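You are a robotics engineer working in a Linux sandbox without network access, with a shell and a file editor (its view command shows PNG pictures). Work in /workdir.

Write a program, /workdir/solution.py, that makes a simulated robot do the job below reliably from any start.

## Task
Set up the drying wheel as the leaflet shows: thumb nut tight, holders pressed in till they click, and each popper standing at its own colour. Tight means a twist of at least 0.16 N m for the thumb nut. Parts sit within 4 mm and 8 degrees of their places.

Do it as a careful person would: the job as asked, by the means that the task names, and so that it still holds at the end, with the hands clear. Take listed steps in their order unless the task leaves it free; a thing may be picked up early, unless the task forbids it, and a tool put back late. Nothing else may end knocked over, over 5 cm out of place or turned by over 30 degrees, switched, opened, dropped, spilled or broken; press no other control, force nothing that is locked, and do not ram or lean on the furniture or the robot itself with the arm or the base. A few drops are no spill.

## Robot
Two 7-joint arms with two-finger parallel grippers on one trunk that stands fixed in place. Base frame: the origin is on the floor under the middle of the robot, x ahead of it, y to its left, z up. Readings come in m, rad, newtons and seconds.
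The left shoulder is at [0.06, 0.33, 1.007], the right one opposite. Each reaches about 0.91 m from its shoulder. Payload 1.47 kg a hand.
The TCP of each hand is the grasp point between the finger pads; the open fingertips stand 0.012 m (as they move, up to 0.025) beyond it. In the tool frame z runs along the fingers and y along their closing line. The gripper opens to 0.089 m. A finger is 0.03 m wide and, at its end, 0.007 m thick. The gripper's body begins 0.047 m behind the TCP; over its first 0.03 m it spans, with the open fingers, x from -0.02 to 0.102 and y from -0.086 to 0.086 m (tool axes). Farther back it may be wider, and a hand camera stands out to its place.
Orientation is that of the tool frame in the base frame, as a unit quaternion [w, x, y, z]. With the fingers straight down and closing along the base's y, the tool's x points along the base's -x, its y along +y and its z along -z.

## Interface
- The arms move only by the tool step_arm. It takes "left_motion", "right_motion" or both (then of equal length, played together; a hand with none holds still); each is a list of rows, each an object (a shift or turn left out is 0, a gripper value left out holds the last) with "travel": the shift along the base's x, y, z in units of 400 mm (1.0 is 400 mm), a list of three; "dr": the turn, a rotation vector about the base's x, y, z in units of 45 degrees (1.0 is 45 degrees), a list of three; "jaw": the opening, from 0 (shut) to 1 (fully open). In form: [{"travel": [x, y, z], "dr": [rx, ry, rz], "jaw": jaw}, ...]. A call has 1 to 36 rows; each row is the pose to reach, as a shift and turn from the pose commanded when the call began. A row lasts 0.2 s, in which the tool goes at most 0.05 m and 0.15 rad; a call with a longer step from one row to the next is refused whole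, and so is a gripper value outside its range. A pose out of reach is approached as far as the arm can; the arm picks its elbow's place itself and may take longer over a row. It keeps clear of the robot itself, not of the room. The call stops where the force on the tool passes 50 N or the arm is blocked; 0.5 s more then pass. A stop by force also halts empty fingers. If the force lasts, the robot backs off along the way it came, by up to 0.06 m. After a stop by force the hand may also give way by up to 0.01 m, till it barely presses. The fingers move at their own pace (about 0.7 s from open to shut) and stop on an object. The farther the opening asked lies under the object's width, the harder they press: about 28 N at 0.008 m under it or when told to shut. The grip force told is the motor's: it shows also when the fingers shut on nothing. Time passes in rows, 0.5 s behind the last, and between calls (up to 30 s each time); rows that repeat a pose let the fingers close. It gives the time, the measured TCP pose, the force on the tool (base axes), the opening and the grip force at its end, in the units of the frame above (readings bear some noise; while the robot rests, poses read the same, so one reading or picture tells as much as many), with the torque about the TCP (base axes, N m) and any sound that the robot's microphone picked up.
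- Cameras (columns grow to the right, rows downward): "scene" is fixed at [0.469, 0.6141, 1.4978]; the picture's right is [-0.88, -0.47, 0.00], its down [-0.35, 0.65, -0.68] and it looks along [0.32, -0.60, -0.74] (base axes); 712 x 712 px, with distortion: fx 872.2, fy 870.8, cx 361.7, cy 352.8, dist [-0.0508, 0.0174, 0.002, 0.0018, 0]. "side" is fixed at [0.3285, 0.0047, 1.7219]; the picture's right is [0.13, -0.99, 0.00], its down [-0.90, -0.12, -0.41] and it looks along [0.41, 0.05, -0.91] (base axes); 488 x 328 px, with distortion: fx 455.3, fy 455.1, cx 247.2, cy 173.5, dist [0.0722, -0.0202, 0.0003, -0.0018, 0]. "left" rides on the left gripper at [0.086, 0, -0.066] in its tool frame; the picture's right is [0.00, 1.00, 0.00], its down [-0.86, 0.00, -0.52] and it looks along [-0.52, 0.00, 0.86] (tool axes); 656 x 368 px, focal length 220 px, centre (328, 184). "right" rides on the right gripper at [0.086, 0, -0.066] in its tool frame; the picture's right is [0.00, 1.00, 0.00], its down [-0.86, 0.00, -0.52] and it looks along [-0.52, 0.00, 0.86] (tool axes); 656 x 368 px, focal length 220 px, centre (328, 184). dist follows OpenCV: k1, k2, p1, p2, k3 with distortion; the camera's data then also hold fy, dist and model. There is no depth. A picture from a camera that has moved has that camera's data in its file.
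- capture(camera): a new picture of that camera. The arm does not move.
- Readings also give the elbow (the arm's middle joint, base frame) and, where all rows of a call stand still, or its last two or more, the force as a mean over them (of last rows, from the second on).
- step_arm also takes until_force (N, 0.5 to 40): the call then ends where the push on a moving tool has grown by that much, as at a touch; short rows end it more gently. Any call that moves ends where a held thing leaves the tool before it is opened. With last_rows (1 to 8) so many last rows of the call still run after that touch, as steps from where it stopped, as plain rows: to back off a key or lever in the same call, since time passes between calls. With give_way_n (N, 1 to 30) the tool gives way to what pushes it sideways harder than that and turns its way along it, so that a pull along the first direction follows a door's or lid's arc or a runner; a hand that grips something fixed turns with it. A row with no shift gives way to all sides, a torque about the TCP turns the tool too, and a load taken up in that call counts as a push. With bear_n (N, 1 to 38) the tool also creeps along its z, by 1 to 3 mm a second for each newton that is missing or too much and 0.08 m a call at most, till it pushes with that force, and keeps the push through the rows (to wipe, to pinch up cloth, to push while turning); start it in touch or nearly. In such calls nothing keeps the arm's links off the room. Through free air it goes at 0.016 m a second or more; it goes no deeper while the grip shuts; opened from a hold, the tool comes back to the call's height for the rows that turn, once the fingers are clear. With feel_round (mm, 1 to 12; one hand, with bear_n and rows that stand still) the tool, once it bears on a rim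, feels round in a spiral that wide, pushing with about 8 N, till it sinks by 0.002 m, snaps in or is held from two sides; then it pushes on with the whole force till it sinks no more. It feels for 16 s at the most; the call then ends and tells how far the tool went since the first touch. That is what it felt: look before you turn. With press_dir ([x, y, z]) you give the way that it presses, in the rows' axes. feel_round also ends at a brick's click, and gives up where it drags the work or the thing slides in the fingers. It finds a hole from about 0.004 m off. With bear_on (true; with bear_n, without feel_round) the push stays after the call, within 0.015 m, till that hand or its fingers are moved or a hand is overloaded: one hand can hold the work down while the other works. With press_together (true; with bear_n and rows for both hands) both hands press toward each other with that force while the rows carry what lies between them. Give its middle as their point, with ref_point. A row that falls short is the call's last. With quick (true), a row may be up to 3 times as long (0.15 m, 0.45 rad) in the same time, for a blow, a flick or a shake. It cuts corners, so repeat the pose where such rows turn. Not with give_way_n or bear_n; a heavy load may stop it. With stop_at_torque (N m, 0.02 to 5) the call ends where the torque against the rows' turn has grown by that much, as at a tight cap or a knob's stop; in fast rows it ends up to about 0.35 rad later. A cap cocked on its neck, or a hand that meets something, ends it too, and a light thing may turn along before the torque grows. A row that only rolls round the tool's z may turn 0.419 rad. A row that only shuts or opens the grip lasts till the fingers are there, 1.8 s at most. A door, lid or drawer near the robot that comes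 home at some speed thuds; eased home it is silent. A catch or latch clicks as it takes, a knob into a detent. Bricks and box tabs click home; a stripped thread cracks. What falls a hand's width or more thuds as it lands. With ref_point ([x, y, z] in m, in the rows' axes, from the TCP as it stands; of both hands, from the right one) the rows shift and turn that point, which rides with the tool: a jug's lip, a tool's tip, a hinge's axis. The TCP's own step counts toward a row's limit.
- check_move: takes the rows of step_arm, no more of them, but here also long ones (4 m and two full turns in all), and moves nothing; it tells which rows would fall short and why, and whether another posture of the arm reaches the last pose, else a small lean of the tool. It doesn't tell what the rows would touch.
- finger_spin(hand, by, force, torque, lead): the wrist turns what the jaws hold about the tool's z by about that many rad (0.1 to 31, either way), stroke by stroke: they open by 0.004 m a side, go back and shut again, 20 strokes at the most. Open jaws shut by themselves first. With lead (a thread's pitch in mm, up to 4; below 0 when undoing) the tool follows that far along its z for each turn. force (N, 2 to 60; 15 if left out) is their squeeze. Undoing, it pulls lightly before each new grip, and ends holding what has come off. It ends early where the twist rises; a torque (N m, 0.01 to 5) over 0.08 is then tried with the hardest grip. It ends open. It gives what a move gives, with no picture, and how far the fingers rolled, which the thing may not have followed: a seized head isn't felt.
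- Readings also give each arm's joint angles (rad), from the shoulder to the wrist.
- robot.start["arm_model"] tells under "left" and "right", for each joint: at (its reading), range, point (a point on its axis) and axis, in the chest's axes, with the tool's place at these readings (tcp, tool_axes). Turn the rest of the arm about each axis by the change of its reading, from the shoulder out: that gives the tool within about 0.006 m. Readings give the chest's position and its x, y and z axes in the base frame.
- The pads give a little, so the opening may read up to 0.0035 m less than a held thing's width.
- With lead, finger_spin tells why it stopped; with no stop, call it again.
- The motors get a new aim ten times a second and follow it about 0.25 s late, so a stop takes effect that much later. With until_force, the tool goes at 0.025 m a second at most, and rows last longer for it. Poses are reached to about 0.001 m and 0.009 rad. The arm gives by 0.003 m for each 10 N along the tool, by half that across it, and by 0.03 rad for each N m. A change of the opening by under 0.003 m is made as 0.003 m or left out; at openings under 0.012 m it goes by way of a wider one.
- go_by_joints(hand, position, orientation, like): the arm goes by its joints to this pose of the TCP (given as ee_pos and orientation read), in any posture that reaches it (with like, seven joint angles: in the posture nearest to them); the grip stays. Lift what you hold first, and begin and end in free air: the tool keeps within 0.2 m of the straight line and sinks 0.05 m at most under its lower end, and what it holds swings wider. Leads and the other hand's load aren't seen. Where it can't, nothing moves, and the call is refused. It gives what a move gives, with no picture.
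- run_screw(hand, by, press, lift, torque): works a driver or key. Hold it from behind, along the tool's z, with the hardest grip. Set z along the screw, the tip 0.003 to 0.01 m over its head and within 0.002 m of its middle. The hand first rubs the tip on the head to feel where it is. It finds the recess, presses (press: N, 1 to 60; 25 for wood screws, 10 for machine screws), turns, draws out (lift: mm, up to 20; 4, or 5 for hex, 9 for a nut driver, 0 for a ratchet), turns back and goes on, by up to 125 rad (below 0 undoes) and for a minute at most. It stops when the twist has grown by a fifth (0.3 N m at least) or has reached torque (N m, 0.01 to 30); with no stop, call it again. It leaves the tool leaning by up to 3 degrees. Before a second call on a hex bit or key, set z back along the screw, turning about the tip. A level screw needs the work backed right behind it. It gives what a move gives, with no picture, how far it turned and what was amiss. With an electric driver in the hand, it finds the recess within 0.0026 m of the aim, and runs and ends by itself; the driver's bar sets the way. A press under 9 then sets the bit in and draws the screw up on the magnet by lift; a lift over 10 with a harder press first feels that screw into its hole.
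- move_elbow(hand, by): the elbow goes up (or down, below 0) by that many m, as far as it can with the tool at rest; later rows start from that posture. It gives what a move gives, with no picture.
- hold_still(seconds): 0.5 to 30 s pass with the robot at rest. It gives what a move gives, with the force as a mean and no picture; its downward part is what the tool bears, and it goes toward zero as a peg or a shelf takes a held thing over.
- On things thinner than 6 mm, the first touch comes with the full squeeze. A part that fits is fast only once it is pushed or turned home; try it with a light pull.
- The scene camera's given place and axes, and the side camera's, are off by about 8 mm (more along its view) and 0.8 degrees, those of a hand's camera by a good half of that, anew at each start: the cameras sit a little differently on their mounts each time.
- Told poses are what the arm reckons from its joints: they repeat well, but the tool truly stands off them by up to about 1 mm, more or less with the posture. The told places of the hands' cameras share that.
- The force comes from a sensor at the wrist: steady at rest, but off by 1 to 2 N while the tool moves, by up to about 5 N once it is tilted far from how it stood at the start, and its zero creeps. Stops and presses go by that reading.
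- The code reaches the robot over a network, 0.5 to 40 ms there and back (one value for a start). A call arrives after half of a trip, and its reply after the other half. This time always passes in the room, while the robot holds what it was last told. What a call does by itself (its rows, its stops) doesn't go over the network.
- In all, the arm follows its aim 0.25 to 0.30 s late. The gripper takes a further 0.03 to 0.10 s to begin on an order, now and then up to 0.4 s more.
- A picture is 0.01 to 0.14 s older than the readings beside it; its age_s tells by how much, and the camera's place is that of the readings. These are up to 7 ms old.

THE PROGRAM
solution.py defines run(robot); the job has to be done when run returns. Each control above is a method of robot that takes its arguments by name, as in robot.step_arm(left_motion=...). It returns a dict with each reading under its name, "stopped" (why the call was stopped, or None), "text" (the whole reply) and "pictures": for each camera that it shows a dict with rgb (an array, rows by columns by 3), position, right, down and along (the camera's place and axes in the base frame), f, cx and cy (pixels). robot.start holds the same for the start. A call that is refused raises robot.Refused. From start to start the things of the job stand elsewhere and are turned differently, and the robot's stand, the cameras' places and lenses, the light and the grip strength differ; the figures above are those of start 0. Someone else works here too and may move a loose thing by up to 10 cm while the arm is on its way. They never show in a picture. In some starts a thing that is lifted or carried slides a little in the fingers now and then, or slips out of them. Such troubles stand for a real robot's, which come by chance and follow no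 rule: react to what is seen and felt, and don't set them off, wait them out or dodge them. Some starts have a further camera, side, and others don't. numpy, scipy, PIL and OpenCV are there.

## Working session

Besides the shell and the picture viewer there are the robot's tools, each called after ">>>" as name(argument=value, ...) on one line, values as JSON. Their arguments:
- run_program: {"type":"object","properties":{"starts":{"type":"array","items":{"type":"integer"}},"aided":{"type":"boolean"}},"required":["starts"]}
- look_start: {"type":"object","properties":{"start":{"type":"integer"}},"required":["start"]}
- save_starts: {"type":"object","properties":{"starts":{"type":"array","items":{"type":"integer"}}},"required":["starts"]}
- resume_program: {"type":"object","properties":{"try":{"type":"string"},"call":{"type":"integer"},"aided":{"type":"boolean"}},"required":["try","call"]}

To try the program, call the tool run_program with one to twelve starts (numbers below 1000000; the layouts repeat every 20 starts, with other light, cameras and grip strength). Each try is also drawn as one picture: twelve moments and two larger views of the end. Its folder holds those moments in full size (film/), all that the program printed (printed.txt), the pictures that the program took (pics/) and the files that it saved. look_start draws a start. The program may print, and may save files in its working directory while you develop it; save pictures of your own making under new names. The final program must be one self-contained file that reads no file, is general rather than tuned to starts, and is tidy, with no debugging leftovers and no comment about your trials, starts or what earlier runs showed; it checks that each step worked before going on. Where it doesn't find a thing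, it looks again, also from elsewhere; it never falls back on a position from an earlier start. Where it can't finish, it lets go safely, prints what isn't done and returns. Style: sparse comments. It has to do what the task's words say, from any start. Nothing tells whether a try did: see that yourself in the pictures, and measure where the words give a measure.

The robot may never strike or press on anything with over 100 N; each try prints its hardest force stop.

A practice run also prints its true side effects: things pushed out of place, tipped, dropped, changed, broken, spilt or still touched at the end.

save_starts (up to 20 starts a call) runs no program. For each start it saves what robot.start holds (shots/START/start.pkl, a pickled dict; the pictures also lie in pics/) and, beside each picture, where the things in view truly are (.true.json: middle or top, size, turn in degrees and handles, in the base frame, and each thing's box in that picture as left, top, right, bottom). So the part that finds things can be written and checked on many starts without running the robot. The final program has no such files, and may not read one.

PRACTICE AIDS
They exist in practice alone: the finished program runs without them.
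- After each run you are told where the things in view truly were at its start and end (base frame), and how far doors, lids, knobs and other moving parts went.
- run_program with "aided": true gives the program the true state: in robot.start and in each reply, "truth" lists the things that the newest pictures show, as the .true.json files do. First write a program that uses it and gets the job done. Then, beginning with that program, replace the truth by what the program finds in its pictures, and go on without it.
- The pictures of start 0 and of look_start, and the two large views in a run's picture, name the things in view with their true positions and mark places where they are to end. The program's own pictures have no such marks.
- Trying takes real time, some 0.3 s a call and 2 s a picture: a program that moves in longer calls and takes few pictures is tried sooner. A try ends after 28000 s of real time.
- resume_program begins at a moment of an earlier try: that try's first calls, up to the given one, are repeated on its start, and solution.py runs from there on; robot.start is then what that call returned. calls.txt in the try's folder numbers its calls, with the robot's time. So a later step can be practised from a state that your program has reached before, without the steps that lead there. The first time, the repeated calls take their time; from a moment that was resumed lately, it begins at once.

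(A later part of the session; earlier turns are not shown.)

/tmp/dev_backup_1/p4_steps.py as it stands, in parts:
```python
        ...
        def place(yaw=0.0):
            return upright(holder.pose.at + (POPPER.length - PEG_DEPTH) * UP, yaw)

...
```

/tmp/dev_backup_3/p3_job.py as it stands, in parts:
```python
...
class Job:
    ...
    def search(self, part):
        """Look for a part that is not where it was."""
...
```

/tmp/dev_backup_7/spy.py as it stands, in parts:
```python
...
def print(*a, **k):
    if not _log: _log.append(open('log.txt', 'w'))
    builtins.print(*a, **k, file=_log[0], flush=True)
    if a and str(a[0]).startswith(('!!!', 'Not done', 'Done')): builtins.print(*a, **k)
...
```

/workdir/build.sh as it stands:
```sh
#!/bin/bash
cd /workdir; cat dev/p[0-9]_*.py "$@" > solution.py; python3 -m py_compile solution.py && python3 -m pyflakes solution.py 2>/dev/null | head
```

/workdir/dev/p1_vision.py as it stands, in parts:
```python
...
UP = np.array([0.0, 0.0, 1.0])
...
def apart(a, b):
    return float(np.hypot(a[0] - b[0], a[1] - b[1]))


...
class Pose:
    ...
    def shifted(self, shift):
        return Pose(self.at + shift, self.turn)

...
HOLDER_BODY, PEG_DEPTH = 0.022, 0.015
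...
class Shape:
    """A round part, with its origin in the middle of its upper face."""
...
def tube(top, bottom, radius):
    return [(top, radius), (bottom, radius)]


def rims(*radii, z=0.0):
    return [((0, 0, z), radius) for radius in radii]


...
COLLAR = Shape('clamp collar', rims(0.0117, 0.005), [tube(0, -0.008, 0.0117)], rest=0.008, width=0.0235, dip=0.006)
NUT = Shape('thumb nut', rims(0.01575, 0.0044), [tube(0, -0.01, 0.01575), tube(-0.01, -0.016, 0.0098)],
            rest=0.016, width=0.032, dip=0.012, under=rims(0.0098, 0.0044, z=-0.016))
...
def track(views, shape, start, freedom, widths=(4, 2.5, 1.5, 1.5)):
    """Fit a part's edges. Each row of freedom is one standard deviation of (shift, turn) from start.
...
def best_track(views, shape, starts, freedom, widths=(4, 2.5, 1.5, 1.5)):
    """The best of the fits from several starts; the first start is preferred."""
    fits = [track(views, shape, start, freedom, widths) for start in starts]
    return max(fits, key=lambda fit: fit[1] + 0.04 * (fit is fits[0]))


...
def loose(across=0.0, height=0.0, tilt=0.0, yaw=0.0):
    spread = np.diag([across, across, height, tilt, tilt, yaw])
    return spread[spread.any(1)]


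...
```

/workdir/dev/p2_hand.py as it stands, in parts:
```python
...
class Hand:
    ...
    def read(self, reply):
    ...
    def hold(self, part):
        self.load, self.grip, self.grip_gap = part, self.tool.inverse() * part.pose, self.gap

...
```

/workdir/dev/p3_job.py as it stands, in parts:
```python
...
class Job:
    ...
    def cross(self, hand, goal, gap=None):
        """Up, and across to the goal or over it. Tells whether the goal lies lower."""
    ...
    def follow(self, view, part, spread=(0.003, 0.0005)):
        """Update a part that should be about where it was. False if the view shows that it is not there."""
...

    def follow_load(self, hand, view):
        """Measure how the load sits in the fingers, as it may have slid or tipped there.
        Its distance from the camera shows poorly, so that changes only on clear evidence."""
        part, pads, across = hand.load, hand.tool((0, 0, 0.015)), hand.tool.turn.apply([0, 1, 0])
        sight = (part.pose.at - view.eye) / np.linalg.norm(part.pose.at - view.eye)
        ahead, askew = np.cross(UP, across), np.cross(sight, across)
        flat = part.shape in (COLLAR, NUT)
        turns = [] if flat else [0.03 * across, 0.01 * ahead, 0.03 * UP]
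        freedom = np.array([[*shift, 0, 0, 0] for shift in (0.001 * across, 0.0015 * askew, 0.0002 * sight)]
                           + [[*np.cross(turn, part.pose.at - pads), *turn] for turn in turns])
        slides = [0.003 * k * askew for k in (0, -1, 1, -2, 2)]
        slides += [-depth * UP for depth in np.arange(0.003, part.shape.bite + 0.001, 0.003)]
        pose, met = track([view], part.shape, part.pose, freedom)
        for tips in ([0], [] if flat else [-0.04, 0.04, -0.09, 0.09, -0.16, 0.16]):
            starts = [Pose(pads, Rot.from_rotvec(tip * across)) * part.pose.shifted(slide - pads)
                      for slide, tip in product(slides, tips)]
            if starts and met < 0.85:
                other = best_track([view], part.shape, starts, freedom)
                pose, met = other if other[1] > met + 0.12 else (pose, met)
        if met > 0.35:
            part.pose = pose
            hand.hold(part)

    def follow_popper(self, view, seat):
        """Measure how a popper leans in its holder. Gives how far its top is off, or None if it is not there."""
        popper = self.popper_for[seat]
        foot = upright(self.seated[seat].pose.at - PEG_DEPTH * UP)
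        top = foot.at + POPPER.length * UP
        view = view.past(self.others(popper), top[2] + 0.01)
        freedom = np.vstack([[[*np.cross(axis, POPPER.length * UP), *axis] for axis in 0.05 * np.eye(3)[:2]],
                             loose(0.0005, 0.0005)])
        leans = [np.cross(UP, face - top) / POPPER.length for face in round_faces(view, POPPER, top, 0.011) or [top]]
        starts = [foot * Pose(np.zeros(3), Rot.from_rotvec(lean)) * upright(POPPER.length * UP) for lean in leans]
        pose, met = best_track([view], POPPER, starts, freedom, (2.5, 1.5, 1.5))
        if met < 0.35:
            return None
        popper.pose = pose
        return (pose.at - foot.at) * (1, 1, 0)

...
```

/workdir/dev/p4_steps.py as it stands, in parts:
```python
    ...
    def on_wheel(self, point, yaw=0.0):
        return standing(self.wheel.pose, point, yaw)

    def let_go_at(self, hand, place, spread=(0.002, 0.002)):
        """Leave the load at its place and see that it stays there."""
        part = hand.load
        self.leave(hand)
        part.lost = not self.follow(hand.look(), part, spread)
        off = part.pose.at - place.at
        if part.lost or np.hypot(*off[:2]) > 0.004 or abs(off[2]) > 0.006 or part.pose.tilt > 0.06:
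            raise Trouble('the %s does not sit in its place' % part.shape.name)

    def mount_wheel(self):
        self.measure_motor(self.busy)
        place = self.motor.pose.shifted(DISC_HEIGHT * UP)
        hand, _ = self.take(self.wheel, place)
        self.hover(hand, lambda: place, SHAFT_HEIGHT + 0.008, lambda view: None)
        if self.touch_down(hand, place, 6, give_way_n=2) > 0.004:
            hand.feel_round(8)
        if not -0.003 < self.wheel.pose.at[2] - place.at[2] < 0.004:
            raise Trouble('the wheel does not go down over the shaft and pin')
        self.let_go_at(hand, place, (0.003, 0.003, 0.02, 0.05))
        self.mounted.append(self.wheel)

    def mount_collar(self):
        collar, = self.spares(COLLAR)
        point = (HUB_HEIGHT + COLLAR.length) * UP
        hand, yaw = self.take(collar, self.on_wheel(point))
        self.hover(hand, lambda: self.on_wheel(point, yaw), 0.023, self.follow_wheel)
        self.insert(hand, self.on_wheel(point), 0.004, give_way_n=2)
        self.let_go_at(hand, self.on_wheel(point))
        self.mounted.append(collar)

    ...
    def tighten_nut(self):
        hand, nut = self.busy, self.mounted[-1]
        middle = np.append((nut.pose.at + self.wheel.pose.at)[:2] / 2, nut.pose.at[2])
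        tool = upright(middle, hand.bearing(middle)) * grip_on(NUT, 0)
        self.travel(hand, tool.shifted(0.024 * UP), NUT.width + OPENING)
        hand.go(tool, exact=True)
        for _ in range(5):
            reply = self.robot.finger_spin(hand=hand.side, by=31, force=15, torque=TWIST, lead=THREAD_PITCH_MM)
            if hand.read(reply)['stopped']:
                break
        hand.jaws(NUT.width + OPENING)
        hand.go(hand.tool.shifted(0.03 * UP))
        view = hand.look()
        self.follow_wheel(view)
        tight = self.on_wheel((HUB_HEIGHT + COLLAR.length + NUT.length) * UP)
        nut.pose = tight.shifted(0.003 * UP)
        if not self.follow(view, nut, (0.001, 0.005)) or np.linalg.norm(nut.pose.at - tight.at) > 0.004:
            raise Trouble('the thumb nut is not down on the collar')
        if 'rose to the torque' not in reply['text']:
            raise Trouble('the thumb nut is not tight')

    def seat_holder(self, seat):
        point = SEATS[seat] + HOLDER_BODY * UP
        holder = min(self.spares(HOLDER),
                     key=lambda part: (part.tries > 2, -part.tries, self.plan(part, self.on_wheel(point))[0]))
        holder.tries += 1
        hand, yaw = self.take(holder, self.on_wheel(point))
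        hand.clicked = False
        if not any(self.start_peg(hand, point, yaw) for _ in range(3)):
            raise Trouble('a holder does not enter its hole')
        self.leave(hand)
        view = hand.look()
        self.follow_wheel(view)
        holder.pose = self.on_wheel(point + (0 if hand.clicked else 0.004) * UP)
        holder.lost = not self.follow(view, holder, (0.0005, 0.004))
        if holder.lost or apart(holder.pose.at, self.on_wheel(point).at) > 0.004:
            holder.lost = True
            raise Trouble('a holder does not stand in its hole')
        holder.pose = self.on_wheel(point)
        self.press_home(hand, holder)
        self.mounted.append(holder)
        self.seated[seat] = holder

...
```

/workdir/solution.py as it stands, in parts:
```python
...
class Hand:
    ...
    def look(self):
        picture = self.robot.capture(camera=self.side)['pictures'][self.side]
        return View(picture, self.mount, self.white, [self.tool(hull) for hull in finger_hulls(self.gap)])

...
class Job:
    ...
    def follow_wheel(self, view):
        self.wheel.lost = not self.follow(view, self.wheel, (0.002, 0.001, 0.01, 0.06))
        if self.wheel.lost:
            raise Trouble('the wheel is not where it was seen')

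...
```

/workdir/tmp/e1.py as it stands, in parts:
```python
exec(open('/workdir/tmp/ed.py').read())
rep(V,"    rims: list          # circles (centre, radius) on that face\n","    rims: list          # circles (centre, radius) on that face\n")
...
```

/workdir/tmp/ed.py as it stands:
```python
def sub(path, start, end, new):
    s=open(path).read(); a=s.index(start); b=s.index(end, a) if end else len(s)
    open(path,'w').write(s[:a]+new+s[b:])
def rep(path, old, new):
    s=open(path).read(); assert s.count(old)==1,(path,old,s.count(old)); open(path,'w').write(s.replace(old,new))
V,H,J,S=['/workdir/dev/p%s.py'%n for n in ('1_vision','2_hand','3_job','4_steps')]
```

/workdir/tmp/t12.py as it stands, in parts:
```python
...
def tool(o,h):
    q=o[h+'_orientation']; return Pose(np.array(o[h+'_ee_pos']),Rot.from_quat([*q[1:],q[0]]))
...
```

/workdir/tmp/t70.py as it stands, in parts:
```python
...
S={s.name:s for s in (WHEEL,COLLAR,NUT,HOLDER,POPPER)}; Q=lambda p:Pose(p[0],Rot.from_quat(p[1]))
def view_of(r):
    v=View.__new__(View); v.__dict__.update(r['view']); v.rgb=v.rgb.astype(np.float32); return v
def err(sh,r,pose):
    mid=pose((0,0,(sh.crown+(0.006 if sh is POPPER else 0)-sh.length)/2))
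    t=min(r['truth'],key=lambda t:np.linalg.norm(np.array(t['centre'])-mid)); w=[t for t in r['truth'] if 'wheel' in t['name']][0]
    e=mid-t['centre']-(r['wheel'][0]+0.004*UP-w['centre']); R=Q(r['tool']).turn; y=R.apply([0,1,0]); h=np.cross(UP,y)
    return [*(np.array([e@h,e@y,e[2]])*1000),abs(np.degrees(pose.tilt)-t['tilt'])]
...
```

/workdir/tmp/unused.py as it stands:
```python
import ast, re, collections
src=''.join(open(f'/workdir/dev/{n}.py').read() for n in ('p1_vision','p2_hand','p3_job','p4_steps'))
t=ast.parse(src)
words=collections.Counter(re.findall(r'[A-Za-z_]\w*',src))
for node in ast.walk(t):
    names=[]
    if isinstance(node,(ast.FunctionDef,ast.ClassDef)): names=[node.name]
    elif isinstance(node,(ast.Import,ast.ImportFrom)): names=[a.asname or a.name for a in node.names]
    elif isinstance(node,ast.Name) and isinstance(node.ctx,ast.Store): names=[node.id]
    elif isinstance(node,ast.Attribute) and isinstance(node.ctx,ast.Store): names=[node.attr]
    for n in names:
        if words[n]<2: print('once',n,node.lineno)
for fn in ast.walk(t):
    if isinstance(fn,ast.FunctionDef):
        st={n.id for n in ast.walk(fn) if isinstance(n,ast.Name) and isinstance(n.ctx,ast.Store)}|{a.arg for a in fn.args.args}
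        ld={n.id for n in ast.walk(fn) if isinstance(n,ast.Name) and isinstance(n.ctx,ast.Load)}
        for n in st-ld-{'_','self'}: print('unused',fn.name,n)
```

```bash
cd /workdir; cat > tmp/t71.py <<'E'
exec(open('/workdir/tmp/t70.py').read().split('res={}')[0])
import copy
for name in ('holder','popper','thumb nut','clamp collar'):
  for dr,di in ((0,0),(-0.0001,0),(-0.0002,0),(-0.0003,0),(-0.0002,-0.0002),(-0.0002,0.0002),(0.0001,0)):
    sh=copy.deepcopy(S[name]); sh.rims=[(c,r+(dr if i==0 else di)) for i,(c,r) in enumerate(sh.rims)]; sh.solids=[[(z,r+dr) for z,r in p] for p in sh.solids]
    E=[]; M=[]
    for rec in L:
        if rec['shape']!=name or not rec['views'] or rec['views'][-1]['wheel'] is None: continue
        r=rec['views'][-1]; v=view_of(r); p=Q(r['tool'])*Q(rec['grip'])
        fr=loose(0.004,0.004,0.01)
        pose,met=track([v],sh,p,fr,(4,4,2.5,1.5,1.5,1.5))
        if met>.35: E.append(err(S[name],r,pose)); M.append(met)
    E=np.array(E); print('%-13s'%name,dr*1e3,di*1e3,len(E),'met %.3f'%np.mean(M),'mean',E.mean(0),'std',E.std(0))
E
OMP_NUM_THREADS=1 python3 tmp/t71.py
```

```text
holder        0.0 0.0 44 met 0.755 mean [-0.93  0.17 -1.51  0.49] std [0.77 0.48 0.73 0.34]
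holder        -0.1 0.0 44 met 0.757 mean [-0.57  0.18 -1.11  0.49] std [0.74 0.48 0.71 0.34]
holder        -0.2 0.0 44 met 0.752 mean [-0.15  0.19 -0.65  0.48] std [0.73 0.47 0.69 0.34]
holder        -0.3 0.0 43 met 0.749 mean [ 0.23  0.18 -0.19  0.46] std [0.74 0.46 0.76 0.32]
holder        -0.2 -0.2 44 met 0.743 mean [ 0.07  0.15 -0.41  0.46] std [0.85 0.47 1.09 0.33]
holder        -0.2 0.2 44 met 0.726 mean [-0.45  0.2  -1.04  0.48] std [0.69 0.47 0.75 0.34]
holder        0.1 0.0 44 met 0.749 mean [-1.31  0.15 -1.93  0.5 ] std [0.82 0.48 0.83 0.34]
popper        0.0 0.0 36 met 0.853 mean [-0.39  0.16 -1.39  0.31] std [0.68 0.35 0.65 0.18]
popper        -0.1 0.0 36 met 0.855 mean [-0.03  0.16 -0.67  0.3 ] std [0.65 0.35 0.64 0.18]
popper        -0.2 0.0 36 met 0.858 mean [0.32 0.17 0.05 0.31] std [0.63 0.35 0.65 0.17]
popper        -0.3 0.0 36 met 0.856 mean [0.69 0.17 0.78 0.33] std [0.61 0.36 0.67 0.18]
popper        -0.2 -0.2 36 met 0.858 mean [0.32 0.17 0.05 0.31] std [0.63 0.35 0.65 0.17]
popper        -0.2 0.2 36 met 0.858 mean [0.32 0.17 0.05 0.31] std [0.63 0.35 0.65 0.17]
popper        0.1 0.0 36 met 0.852 mean [-0.75  0.15 -2.1   0.32] std [0.71 0.35 0.68 0.18]
thumb nut     0.0 0.0 5 met 0.656 mean [-0.31 -0.1  -1.54  0.28] std [0.64 0.47 0.33 0.15]
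thumb nut     -0.1 0.0 5 met 0.654 mean [ 0.05 -0.09 -0.99  0.28] std [0.63 0.47 0.32 0.15]
thumb nut     -0.2 0.0 5 met 0.652 mean [ 0.41 -0.08 -0.43  0.28] std [0.63 0.49 0.32 0.15]
thumb nut     -0.3 0.0 5 met 0.647 mean [ 0.78 -0.07  0.14  0.28] std [0.63 0.49 0.31 0.15]
thumb nut     -0.2 -0.2 5 met 0.657 mean [ 0.44 -0.07 -0.41  0.3 ] std [0.63 0.49 0.33 0.13]
thumb nut     -0.2 0.2 5 met 0.645 mean [ 0.35 -0.03 -0.45  0.32] std [0.62 0.49 0.38 0.19]
thumb nut     0.1 0.0 5 met 0.653 mean [-0.68 -0.11 -2.09  0.28] std [0.64 0.46 0.35 0.15]
clamp collar  0.0 0.0 6 met 0.723 mean [-0.07 -0.02 -0.41  0.26] std [0.66 0.35 0.27 0.14]
clamp collar  -0.1 0.0 6 met 0.744 mean [ 0.41 -0.01  0.15  0.26] std [0.7  0.34 0.26 0.15]
clamp collar  -0.2 0.0 6 met 0.755 mean [ 0.84 -0.02  0.64  0.27] std [0.67 0.33 0.33 0.14]
clamp collar  -0.3 0.0 6 met 0.760 mean [ 1.33 -0.01  1.22  0.26] std [0.66 0.31 0.29 0.14]
clamp collar  -0.2 -0.2 6 met 0.683 mean [0.9  0.01 0.76 0.26] std [0.73 0.38 0.42 0.14]
clamp collar  -0.2 0.2 6 met 0.776 mean [ 0.68 -0.    0.41  0.25] std [0.67 0.33 0.28 0.14]
clamp collar  0.1 0.0 6 met 0.691 mean [-0.48 -0.02 -0.87  0.27] std [0.61 0.36 0.25 0.15]
```

```bash
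cd /workdir; cat > /tmp/e6.py <<'E'
exec(open('/workdir/tmp/ed.py').read())
sub(V,"NUT = Shape(","RACKS =",'''NUT = Shape('thumb nut', rims(0.0156, 0.0044), [tube(0, -0.01, 0.0156), tube(-0.01, -0.016, 0.0097)],
            rest=0.016, width=0.032, dip=0.012, under=rims(0.0097, 0.0044, z=-0.016))
HOLDER = Shape('holder', rims(0.0088, 0.0054), [tube(0, -HOLDER_BODY, 0.0088), tube(-HOLDER_BODY, -0.03, 0.0043)],
               rest=0.034, width=0.018, dip=0.018, under=rims(0.0043, z=-0.03))
POPPER = Shape('popper', rims(0.01),
               [[(0, 0.01), (-0.012, 0.0107), (-0.03, 0.0108), (-0.046, 0.0098), (-0.062, 0.0075), (-0.078, 0.0045)],
                tube(-0.078, -0.1, 0.0035)], rest=0.104, width=0.022, dip=0.034)
''')
E
python3 /tmp/e6.py; for s in 0.0002 0.0006 0.001; do sed -i -E "s/0\.[0-9]+ \* sight\)/$s * sight)/" dev/p3_job.py; echo "== $s"; (OMP_NUM_THREADS=1 python3 tmp/t70.py none slide > /tmp/o1 2>&1 & OMP_NUM_THREADS=1 python3 tmp/t70.py any > /tmp/o2 2>&1; wait); cat /tmp/o1 /tmp/o2 | sort -u | grep -v '0grasp\|1old'; done
```

```text
== 0.0002
('clamp collar', 'any')      6 mean [ 0.8  -0.1   0.57  0.29] rms [2.32 0.42 2.61 0.31] max [3.66 0.6  3.34 0.46]
('clamp collar', 'none')     6 mean [0.46 0.01 0.25 0.29] rms [0.96 0.38 0.48 0.31] max [1.37 0.57 0.86 0.46]
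('clamp collar', 'slide')    6 mean [ 0.59 -0.07  0.31  0.29] rms [1.22 0.4  1.85 0.31] max [2.48 0.67 3.21 0.46]
('holder', 'any')            44 mean [-1.67  0.13 -2.4   1.79] rms [2.65 0.49 3.25 2.68] max [6.   1.19 8.76 8.48]
('holder', 'none')           44 mean [-0.73  0.18 -1.23  0.64] rms [1.03 0.49 1.46 0.76] max [2.41 1.18 4.41 1.48]
('holder', 'slide')          44 mean [-0.54  0.18 -1.11  0.72] rms [1.   0.48 1.46 0.89] max [2.91 1.02 3.58 2.3 ]
('popper', 'any')            36 mean [-0.22  0.17 -0.81  0.83] rms [2.16 0.39 2.45 2.14] max [10.71  0.98  5.87 12.29]
('popper', 'none')           36 mean [ 0.02  0.16 -0.78  0.39] rms [0.67 0.39 1.02 0.5 ] max [1.66 0.97 2.53 1.85]
('popper', 'slide')          36 mean [0.4  0.16 0.18 0.42] rms [0.74 0.4  0.87 0.5 ] max [1.57 1.04 1.88 1.55]
('thumb nut', 'any')         6 mean [ 0.22  0.08 -0.6   0.34] rms [0.89 0.54 1.68 0.36] max [1.99 0.79 2.51 0.51]
('thumb nut', 'none')        6 mean [ 0.39  0.03 -0.4   0.34] rms [0.56 0.5  0.92 0.36] max [1.24 0.73 1.81 0.51]
('thumb nut', 'slide')       6 mean [-0.14  0.07 -1.17  0.34] rms [1.1  0.57 2.07 0.36] max [1.92 0.77 2.62 0.51]
== 0.0006
('clamp collar', 'any')      6 mean [ 0.35 -0.13  0.03  0.29] rms [2.03 0.4  2.49 0.31] max [3.35 0.64 2.97 0.46]
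('clamp collar', 'none')     6 mean [0.33 0.01 0.08 0.29] rms [0.88 0.36 0.4  0.31] max [1.18 0.55 0.64 0.46]
('clamp collar', 'slide')    6 mean [ 0.67 -0.04  0.44  0.29] rms [1.16 0.4  1.63 0.31] max [2.15 0.62 2.9  0.46]
('holder', 'any')            44 mean [-1.4   0.14 -2.17  1.49] rms [2.23 0.49 3.03 2.25] max [6.19 1.14 8.9  8.49]
('holder', 'none')           44 mean [-0.63  0.18 -1.14  0.66] rms [0.9  0.49 1.34 0.79] max [2.2  1.16 3.8  1.56]
('holder', 'slide')          44 mean [-0.48  0.18 -1.05  0.68] rms [0.85 0.49 1.38 0.84] max [2.59 1.07 3.58 1.64]
('popper', 'any')            36 mean [-0.19  0.17 -0.65  0.75] rms [2.03 0.39 2.14 2.04] max [10.33  1.05  5.89 11.8 ]
('popper', 'none')           36 mean [ 0.15  0.15 -0.44  0.37] rms [0.67 0.39 0.76 0.47] max [1.61 0.98 1.95 1.8 ]
('popper', 'slide')          36 mean [0.4  0.16 0.17 0.4 ] rms [0.75 0.39 0.77 0.49] max [1.56 1.03 1.53 1.66]
('thumb nut', 'any')         6 mean [ 0.71 -0.01  0.3   0.34] rms [1.14 0.55 1.51 0.36] max [2.45 0.73 2.75 0.51]
('thumb nut', 'none')        6 mean [ 0.43  0.02 -0.36  0.34] rms [0.68 0.5  0.52 0.36] max [1.32 0.75 0.81 0.51]
('thumb nut', 'slide')       6 mean [ 0.37  0.04 -0.49  0.34] rms [0.51 0.51 0.9  0.36] max [0.82 0.77 1.53 0.51]
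== 0.001
('clamp collar', 'any')      6 mean [ 0.67 -0.1   0.49  0.29] rms [2.01 0.38 2.19 0.31] max [4.08 0.63 3.94 0.46]
('clamp collar', 'none')     6 mean [ 0.17  0.01 -0.12  0.29] rms [0.79 0.36 0.37 0.31] max [0.93 0.55 0.64 0.46]
('clamp collar', 'slide')    6 mean [0.92 0.03 0.81 0.29] rms [1.1  0.38 1.33 0.31] max [1.57 0.57 2.28 0.46]
('holder', 'any')            44 mean [-0.99  0.16 -1.76  1.06] rms [1.68 0.49 2.6  1.68] max [6.62 1.14 9.17 8.68]
('holder', 'none')           44 mean [-0.49  0.18 -0.97  0.67] rms [0.73 0.49 1.11 0.78] max [1.98 1.15 2.93 1.56]
('holder', 'slide')          44 mean [-0.5   0.18 -1.04  0.69] rms [0.75 0.5  1.28 0.84] max [2.08 1.16 3.51 1.63]
('popper', 'any')            36 mean [ 0.22  0.18 -0.34  0.4 ] rms [1.01 0.39 1.85 0.53] max [2.26 1.   5.95 1.68]
('popper', 'none')           36 mean [ 0.26  0.16 -0.17  0.37] rms [0.7  0.39 0.62 0.46] max [1.57 0.99 1.56 1.61]
('popper', 'slide')          36 mean [0.41 0.16 0.19 0.39] rms [0.76 0.4  0.69 0.46] max [1.89 1.03 1.49 1.41]
('thumb nut', 'any')         6 mean [ 0.49  0.06 -0.28  0.34] rms [0.66 0.55 0.82 0.36] max [1.15 0.75 0.97 0.51]
('thumb nut', 'none')        6 mean [ 0.33  0.02 -0.6   0.34] rms [0.64 0.5  0.66 0.36] max [1.2  0.75 1.09 0.51]
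('thumb nut', 'slide')       6 mean [ 0.38  0.02 -0.33  0.34] rms [0.68 0.51 1.31 0.36] max [1.24 0.76 2.42 0.51]
```

```bash
cd /workdir; cat > /tmp/e7.py <<'E'
exec(open('/workdir/tmp/ed.py').read())
sub(J,'    def follow_load(self','    def follow_popper(self','''    def follow_load(self, hand, view):
        """Measure how the load sits in the fingers, as it may have slid or tipped there."""
        part, pads, across = hand.load, hand.tool((0, 0, 0.015)), hand.tool.turn.apply([0, 1, 0])
        ahead, arm, flat = np.cross(UP, across), part.pose.at - pads, part.shape in (COLLAR, NUT)
        turns = [] if flat else [0.03 * across, 0.01 * ahead, 0.03 * UP]
        freedom = np.array([*loose(0.0012, 0.0012), *([*np.cross(turn, arm), *turn] for turn in turns)])
        slides = [part.pose, *(part.pose.shifted(shift * ahead) for shift in (-0.006, -0.003, 0.003, 0.006)),
                  *(part.pose.shifted(-depth * UP) for depth in np.arange(-0.006, part.shape.bite + 0.001, 0.003))]
        pose, met = best_track([view], part.shape, slides, freedom)
        if not flat and met < 0.8:
            tips = [Pose(pads, Rot.from_rotvec(tip * across)) * slid.shifted(-pads)
                    for slid, tip in product(slides, (-0.04, 0.04, -0.09, 0.09, -0.16, 0.16))]
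            tipped = best_track([view], part.shape, tips, freedom)
            pose, met = tipped if tipped[1] > met + 0.12 else (pose, met)
        if met > 0.35:
            part.pose = pose
            hand.hold(part)

''')
E
python3 /tmp/e7.py; for s in 0.0012 0.002; do sed -i -E "s/\*loose\(0\.[0-9]+, 0\.[0-9]+\), \*/*loose($s, $s), */" dev/p3_job.py; echo "== $s"; (OMP_NUM_THREADS=1 python3 tmp/t70.py none slide > /tmp/o1 2>&1 & OMP_NUM_THREADS=1 python3 tmp/t70.py any tip > /tmp/o2 2>&1; wait); cat /tmp/o1 /tmp/o2 | sort -u | grep -v '0grasp\|1old'; done
```

```text
== 0.0012
('clamp collar', 'any')      6 mean [-0.44 -0.07 -0.9   0.29] rms [1.19 0.37 1.14 0.31] max [1.93 0.65 1.7  0.46]
('clamp collar', 'none')     6 mean [-0.36 -0.04 -0.78  0.29] rms [0.84 0.36 0.83 0.31] max [1.43 0.6  1.3  0.46]
('clamp collar', 'slide')    6 mean [-0.1  -0.04 -0.43  0.29] rms [0.94 0.37 0.7  0.31] max [1.43 0.6  1.04 0.46]
('holder', 'any')            44 mean [-0.19  0.18 -0.75  0.71] rms [1.25 0.5  1.37 0.86] max [5.75 1.17 3.5  1.65]
('holder', 'none')           44 mean [-0.45  0.18 -0.96  0.66] rms [0.79 0.5  1.17 0.81] max [1.89 1.19 2.58 1.63]
('holder', 'slide')          44 mean [-0.42  0.19 -0.91  0.69] rms [0.72 0.5  1.14 0.83] max [1.78 1.18 2.27 1.69]
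('holder', 'tip')            44 mean [-0.38  0.19 -0.86  0.71] rms [0.73 0.49 1.11 1.  ] max [1.96 1.13 2.61 3.26]
('popper', 'any')            36 mean [0.35 0.16 0.08 0.37] rms [0.81 0.4  0.86 0.44] max [2.19 1.06 2.63 1.35]
('popper', 'none')           36 mean [0.34 0.16 0.1  0.34] rms [0.76 0.38 0.76 0.4 ] max [1.58 1.03 1.68 1.08]
('popper', 'slide')          36 mean [0.39 0.16 0.19 0.36] rms [0.75 0.4  0.72 0.41] max [1.85 1.03 1.48 0.81]
('popper', 'tip')            36 mean [0.05 0.16 0.04 0.64] rms [1.84 0.39 0.79 1.96] max [10.1   1.03  2.04 11.56]
('thumb nut', 'any')         6 mean [ 0.09  0.03 -0.93  0.34] rms [0.49 0.5  1.07 0.36] max [0.98 0.76 1.85 0.51]
('thumb nut', 'none')        6 mean [ 0.22  0.01 -0.72  0.34] rms [0.81 0.51 0.9  0.36] max [1.71 0.74 1.5  0.51]
('thumb nut', 'slide')       6 mean [ 0.13  0.02 -0.84  0.34] rms [0.57 0.5  0.89 0.36] max [0.98 0.74 1.28 0.51]
== 0.002
('clamp collar', 'any')      6 mean [-0.29 -0.04 -0.7   0.29] rms [0.98 0.36 0.9  0.31] max [1.52 0.61 1.23 0.46]
('clamp collar', 'none')     6 mean [-0.3  -0.11 -0.74  0.29] rms [0.89 0.41 1.04 0.31] max [1.87 0.74 1.92 0.46]
('clamp collar', 'slide')    6 mean [ 0.09 -0.06 -0.29  0.29] rms [0.55 0.44 0.77 0.31] max [0.88 0.82 1.43 0.46]
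('holder', 'any')            44 mean [-0.3   0.19 -0.79  0.67] rms [0.7  0.5  1.03 0.83] max [1.48 1.21 2.3  1.78]
('holder', 'none')           44 mean [-0.38  0.19 -0.85  0.65] rms [0.67 0.49 1.04 0.79] max [1.76 1.21 2.   1.63]
('holder', 'slide')          44 mean [-0.33  0.19 -0.8   0.68] rms [0.65 0.5  1.01 0.81] max [1.59 1.2  2.31 1.64]
('holder', 'tip')            44 mean [-0.35  0.19 -0.85  0.74] rms [0.69 0.5  1.05 1.01] max [1.86 1.19 2.51 2.87]
('popper', 'any')            36 mean [0.36 0.16 0.11 0.37] rms [0.76 0.4  0.7  0.44] max [1.82 1.05 2.01 1.21]
('popper', 'none')           36 mean [ 0.31  0.16 -0.    0.36] rms [0.72 0.39 0.62 0.43] max [1.58 1.01 1.55 1.19]
('popper', 'slide')          36 mean [0.33 0.16 0.11 0.35] rms [0.73 0.39 0.92 0.41] max [1.74 1.01 4.05 1.29]
('popper', 'tip')            36 mean [0.34 0.16 0.08 0.37] rms [0.72 0.39 0.59 0.44] max [1.58 1.01 1.31 1.32]
('thumb nut', 'any')         6 mean [ 0.16  0.03 -0.8   0.34] rms [0.54 0.49 0.88 0.36] max [1.15 0.73 1.55 0.51]
('thumb nut', 'none')        6 mean [ 0.06  0.01 -1.13  0.34] rms [0.57 0.51 1.43 0.36] max [1.2  0.73 2.8  0.51]
('thumb nut', 'slide')       6 mean [ 0.14  0.02 -0.83  0.34] rms [0.59 0.5  0.88 0.36] max [1.15 0.73 1.41 0.51]
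```

```bash
cd /workdir; cat > /tmp/e8.py <<'E'
exec(open('/workdir/tmp/ed.py').read())
rep(S,'''        holder.lost = not self.follow(view, holder, (0.0005, 0.004))
        if holder.lost or apart(holder.pose.at, self.on_wheel(point).at) > 0.004:
''','''        if not self.follow(view, holder, (0.001, 0.003, 0.06)) or apart(holder.middle, self.on_wheel(point).at) > 0.004:
''')
E
python3 /tmp/e8.py; ./build.sh; python3 - <<'E'
import glob,re
seen=set(); nruns=0
for f in sorted(glob.glob('runs/0*/log.txt')):
    L=open(f).read().split('\n')
    if any('practice drop' in l for l in L): continue
    nruns+=1
    for i,l in enumerate(L):
        if 'Trouble' in l and 'slipped' in l:
            pos=[re.search(r'\[(0\.\d+), (-?0\.\d+), ([\d.]+)\]',x) for x in L[max(i-3,0):i] if 'left the tool' in x]
            plan=[x for x in L[:i] if x.startswith(('PLAN','REGRIP'))][-1:]
            loc=[x for x in L[i:i+14] if 'located' in x][:1]
            print(f[5:-8],l[13:32],plan and plan[0][:62],'at',pos and pos[0][0],loc and loc[0][9:60])
print(nruns)
E
grep -c "left the tool" runs/039*/calls.txt runs/039*/printed.txt | head -3; head -5 runs/039_start40/calls.txt
```

```text
024_start17 the holder slipped  PLAN holder [586.2, 269.5, 783.5] -> [619.0, -7.6, 840.5] cost at [] []
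038_start28 the holder slipped  PLAN holder [585.8, 214.2, 781.8] -> [675.6, 88.9, 841.1] cost at [0.5849, 0.215, 0.9]  [493.6, 244.2, 750.7] tilt 90 head 38 call 256
038_start28 the holder slipped  REGRIP holder [493.6, 244.2, 750.7] tilt 90 head 38 | cost 2.5 at [0.5588, 0.0222, 0.8995]  [605.2, 56.1, 758.6] tilt 92 head -178 call 289
038_start29 the popper slipped  PLAN popper [742.1, 213.8, 853.0] -> [676.2, -39.8, 925.8] cos at [0.7158, 0.1442, 1.036]  [697.8, 170.0, 759.0] tilt 86 head -108 call 441
040_start40 the holder slipped  PLAN holder [655.5, 214.8, 782.2] -> [673.1, -40.3, 840.6] cos at [0.6541, 0.2178, 0.9114]  [711.4, 201.7, 756.4] tilt 91 head -96 call 274
040_start40 the holder slipped  PLAN holder [584.7, 269.6, 782.2] -> [618.2, -5.2, 840.8] cost at [0.5857, 0.2707, 0.8145]  [585.6, 270.3, 767.7] tilt 0 head 149 call 421
047_start44 the thumb nut slipp PLAN thumb nut [596.7, -184.9, 764.2] -> [676.8, 25.6, 866.7]  at [0.5933, -0.1825, 0.9046]  [582.0, -175.6, 755.6] tilt 2 head -140 call 119
44
runs/039_start32/calls.txt:0
runs/039_start33/calls.txt:0
runs/039_start34/calls.txt:0
1 3.3 s go_by_joints
2 6.4 s go_by_joints
3 9.1 s step_arm
4 9.1 s capture
5 12.0 s step_arm
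```

```bash
cd /workdir; cat > /tmp/e9.py <<'E'
exec(open('/workdir/tmp/ed.py').read())
rep(S,'''        part.lost = not self.follow(hand.look(), part, spread)
        off = part.pose.at - place.at
''','''        view = hand.look()
        if part is not self.wheel:
            self.follow_wheel(view)
        part.lost = not self.follow(view, part, spread)
        off = part.pose.at - place().at
''')
rep(S,"self.let_go_at(hand, place, (0.003","self.let_go_at(hand, lambda: place, (0.003")
s=open(S).read().replace("self.let_go_at(hand, self.on_wheel(point))","self.let_go_at(hand, lambda: self.on_wheel(point))"); open(S,'w').write(s)
E
python3 /tmp/e9.py; ./build.sh; python3 tmp/unused.py; awk 'length>120{print FILENAME": "FNR}' dev/p[1-4]*.py; grep -c "Spy\|pickle" solution.py; diff <(cat /tmp/dev_backup_7/p4_steps.py) dev/p4_steps.py | grep '^>' ; rm -rf /tmp/dev_backup_8; cp -r dev /tmp/dev_backup_8
```

```text
once run 1684
once __call__ 52
once __mul__ 55
0
>         view = hand.look()
>         if part is not self.wheel:
>             self.follow_wheel(view)
>         part.lost = not self.follow(view, part, spread)
>         off = part.pose.at - place().at
>         self.let_go_at(hand, lambda: place, (0.003, 0.003, 0.02, 0.05))
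>         self.let_go_at(hand, lambda: self.on_wheel(point))
>         self.let_go_at(hand, lambda: self.on_wheel(point))
>         if not any(self.start_peg(hand, point, yaw) for _ in range(3)):
>             raise Trouble('a holder does not enter its hole')
>         view = hand.look()
>         self.follow_wheel(view)
>         holder.pose = self.on_wheel(point + (0 if hand.clicked else 0.004) * UP)
>         if not self.follow(view, holder, (0.001, 0.003, 0.06)) or apart(holder.middle, self.on_wheel(point).at) > 0.004:
>             holder.lost = True
>             raise Trouble('a holder does not stand in its hole')
>     def start_peg(self, hand, point, yaw):
>         """Push the holder in hand into its hole. Tells whether it has gone in far enough to be let go."""
>         self.hover(hand, lambda: self.on_wheel(point, yaw), 0.013, self.follow_wheel)
>         above = self.insert(hand, self.on_wheel(point), 0.0105)
>         touch = hand.tool.at[2]
>         hand.press(20, touch - above - 0.005)
>         return hand.clicked or touch - hand.tool.at[2] > 0.0016
> 
>     def centre_wheel(self):
>         """Turn the wheel, by one of its holders, to the middle of its play on the pin."""
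>         self.follow_wheel(self.look_down(self.busy, self.wheel.pose.at, 0.22))
>         angle = np.clip(wrap(self.motor.pose.yaw - self.wheel.pose.yaw), -0.12, 0.12)
>         holder = min(self.seated.values(), key=lambda part: part.pose.at[0])
>         cost, *way = self.plan(holder, holder.pose)
>         if abs(angle) < 0.025 or not np.isfinite(cost):
>             return
>         hand, lean, head, _ = way
>         self.use(hand)
>         tool = upright(holder.pose.at, head) * grip_on(HOLDER, lean)
>         self.travel(hand, tool.shifted(0.03 * UP), HOLDER.width + OPENING)
>         hand.descend(tool)
>         hand.jaws(0)
>         hand.nudge(angle * np.cross(UP, holder.pose.at - self.wheel.pose.at), angle * UP)
>         hand.jaws(HOLDER.width + OPENING)
>         hand.go(hand.tool.shifted(0.03 * UP))
>         self.follow_wheel(hand.look())
>         for allowed in np.linspace(0.0035, 0.006, 9):
>             cages = [self.cage(seat, off) for seat, off in offs.items() if np.linalg.norm(off) > allowed]
>         self.attempt(self.centre_wheel)
```

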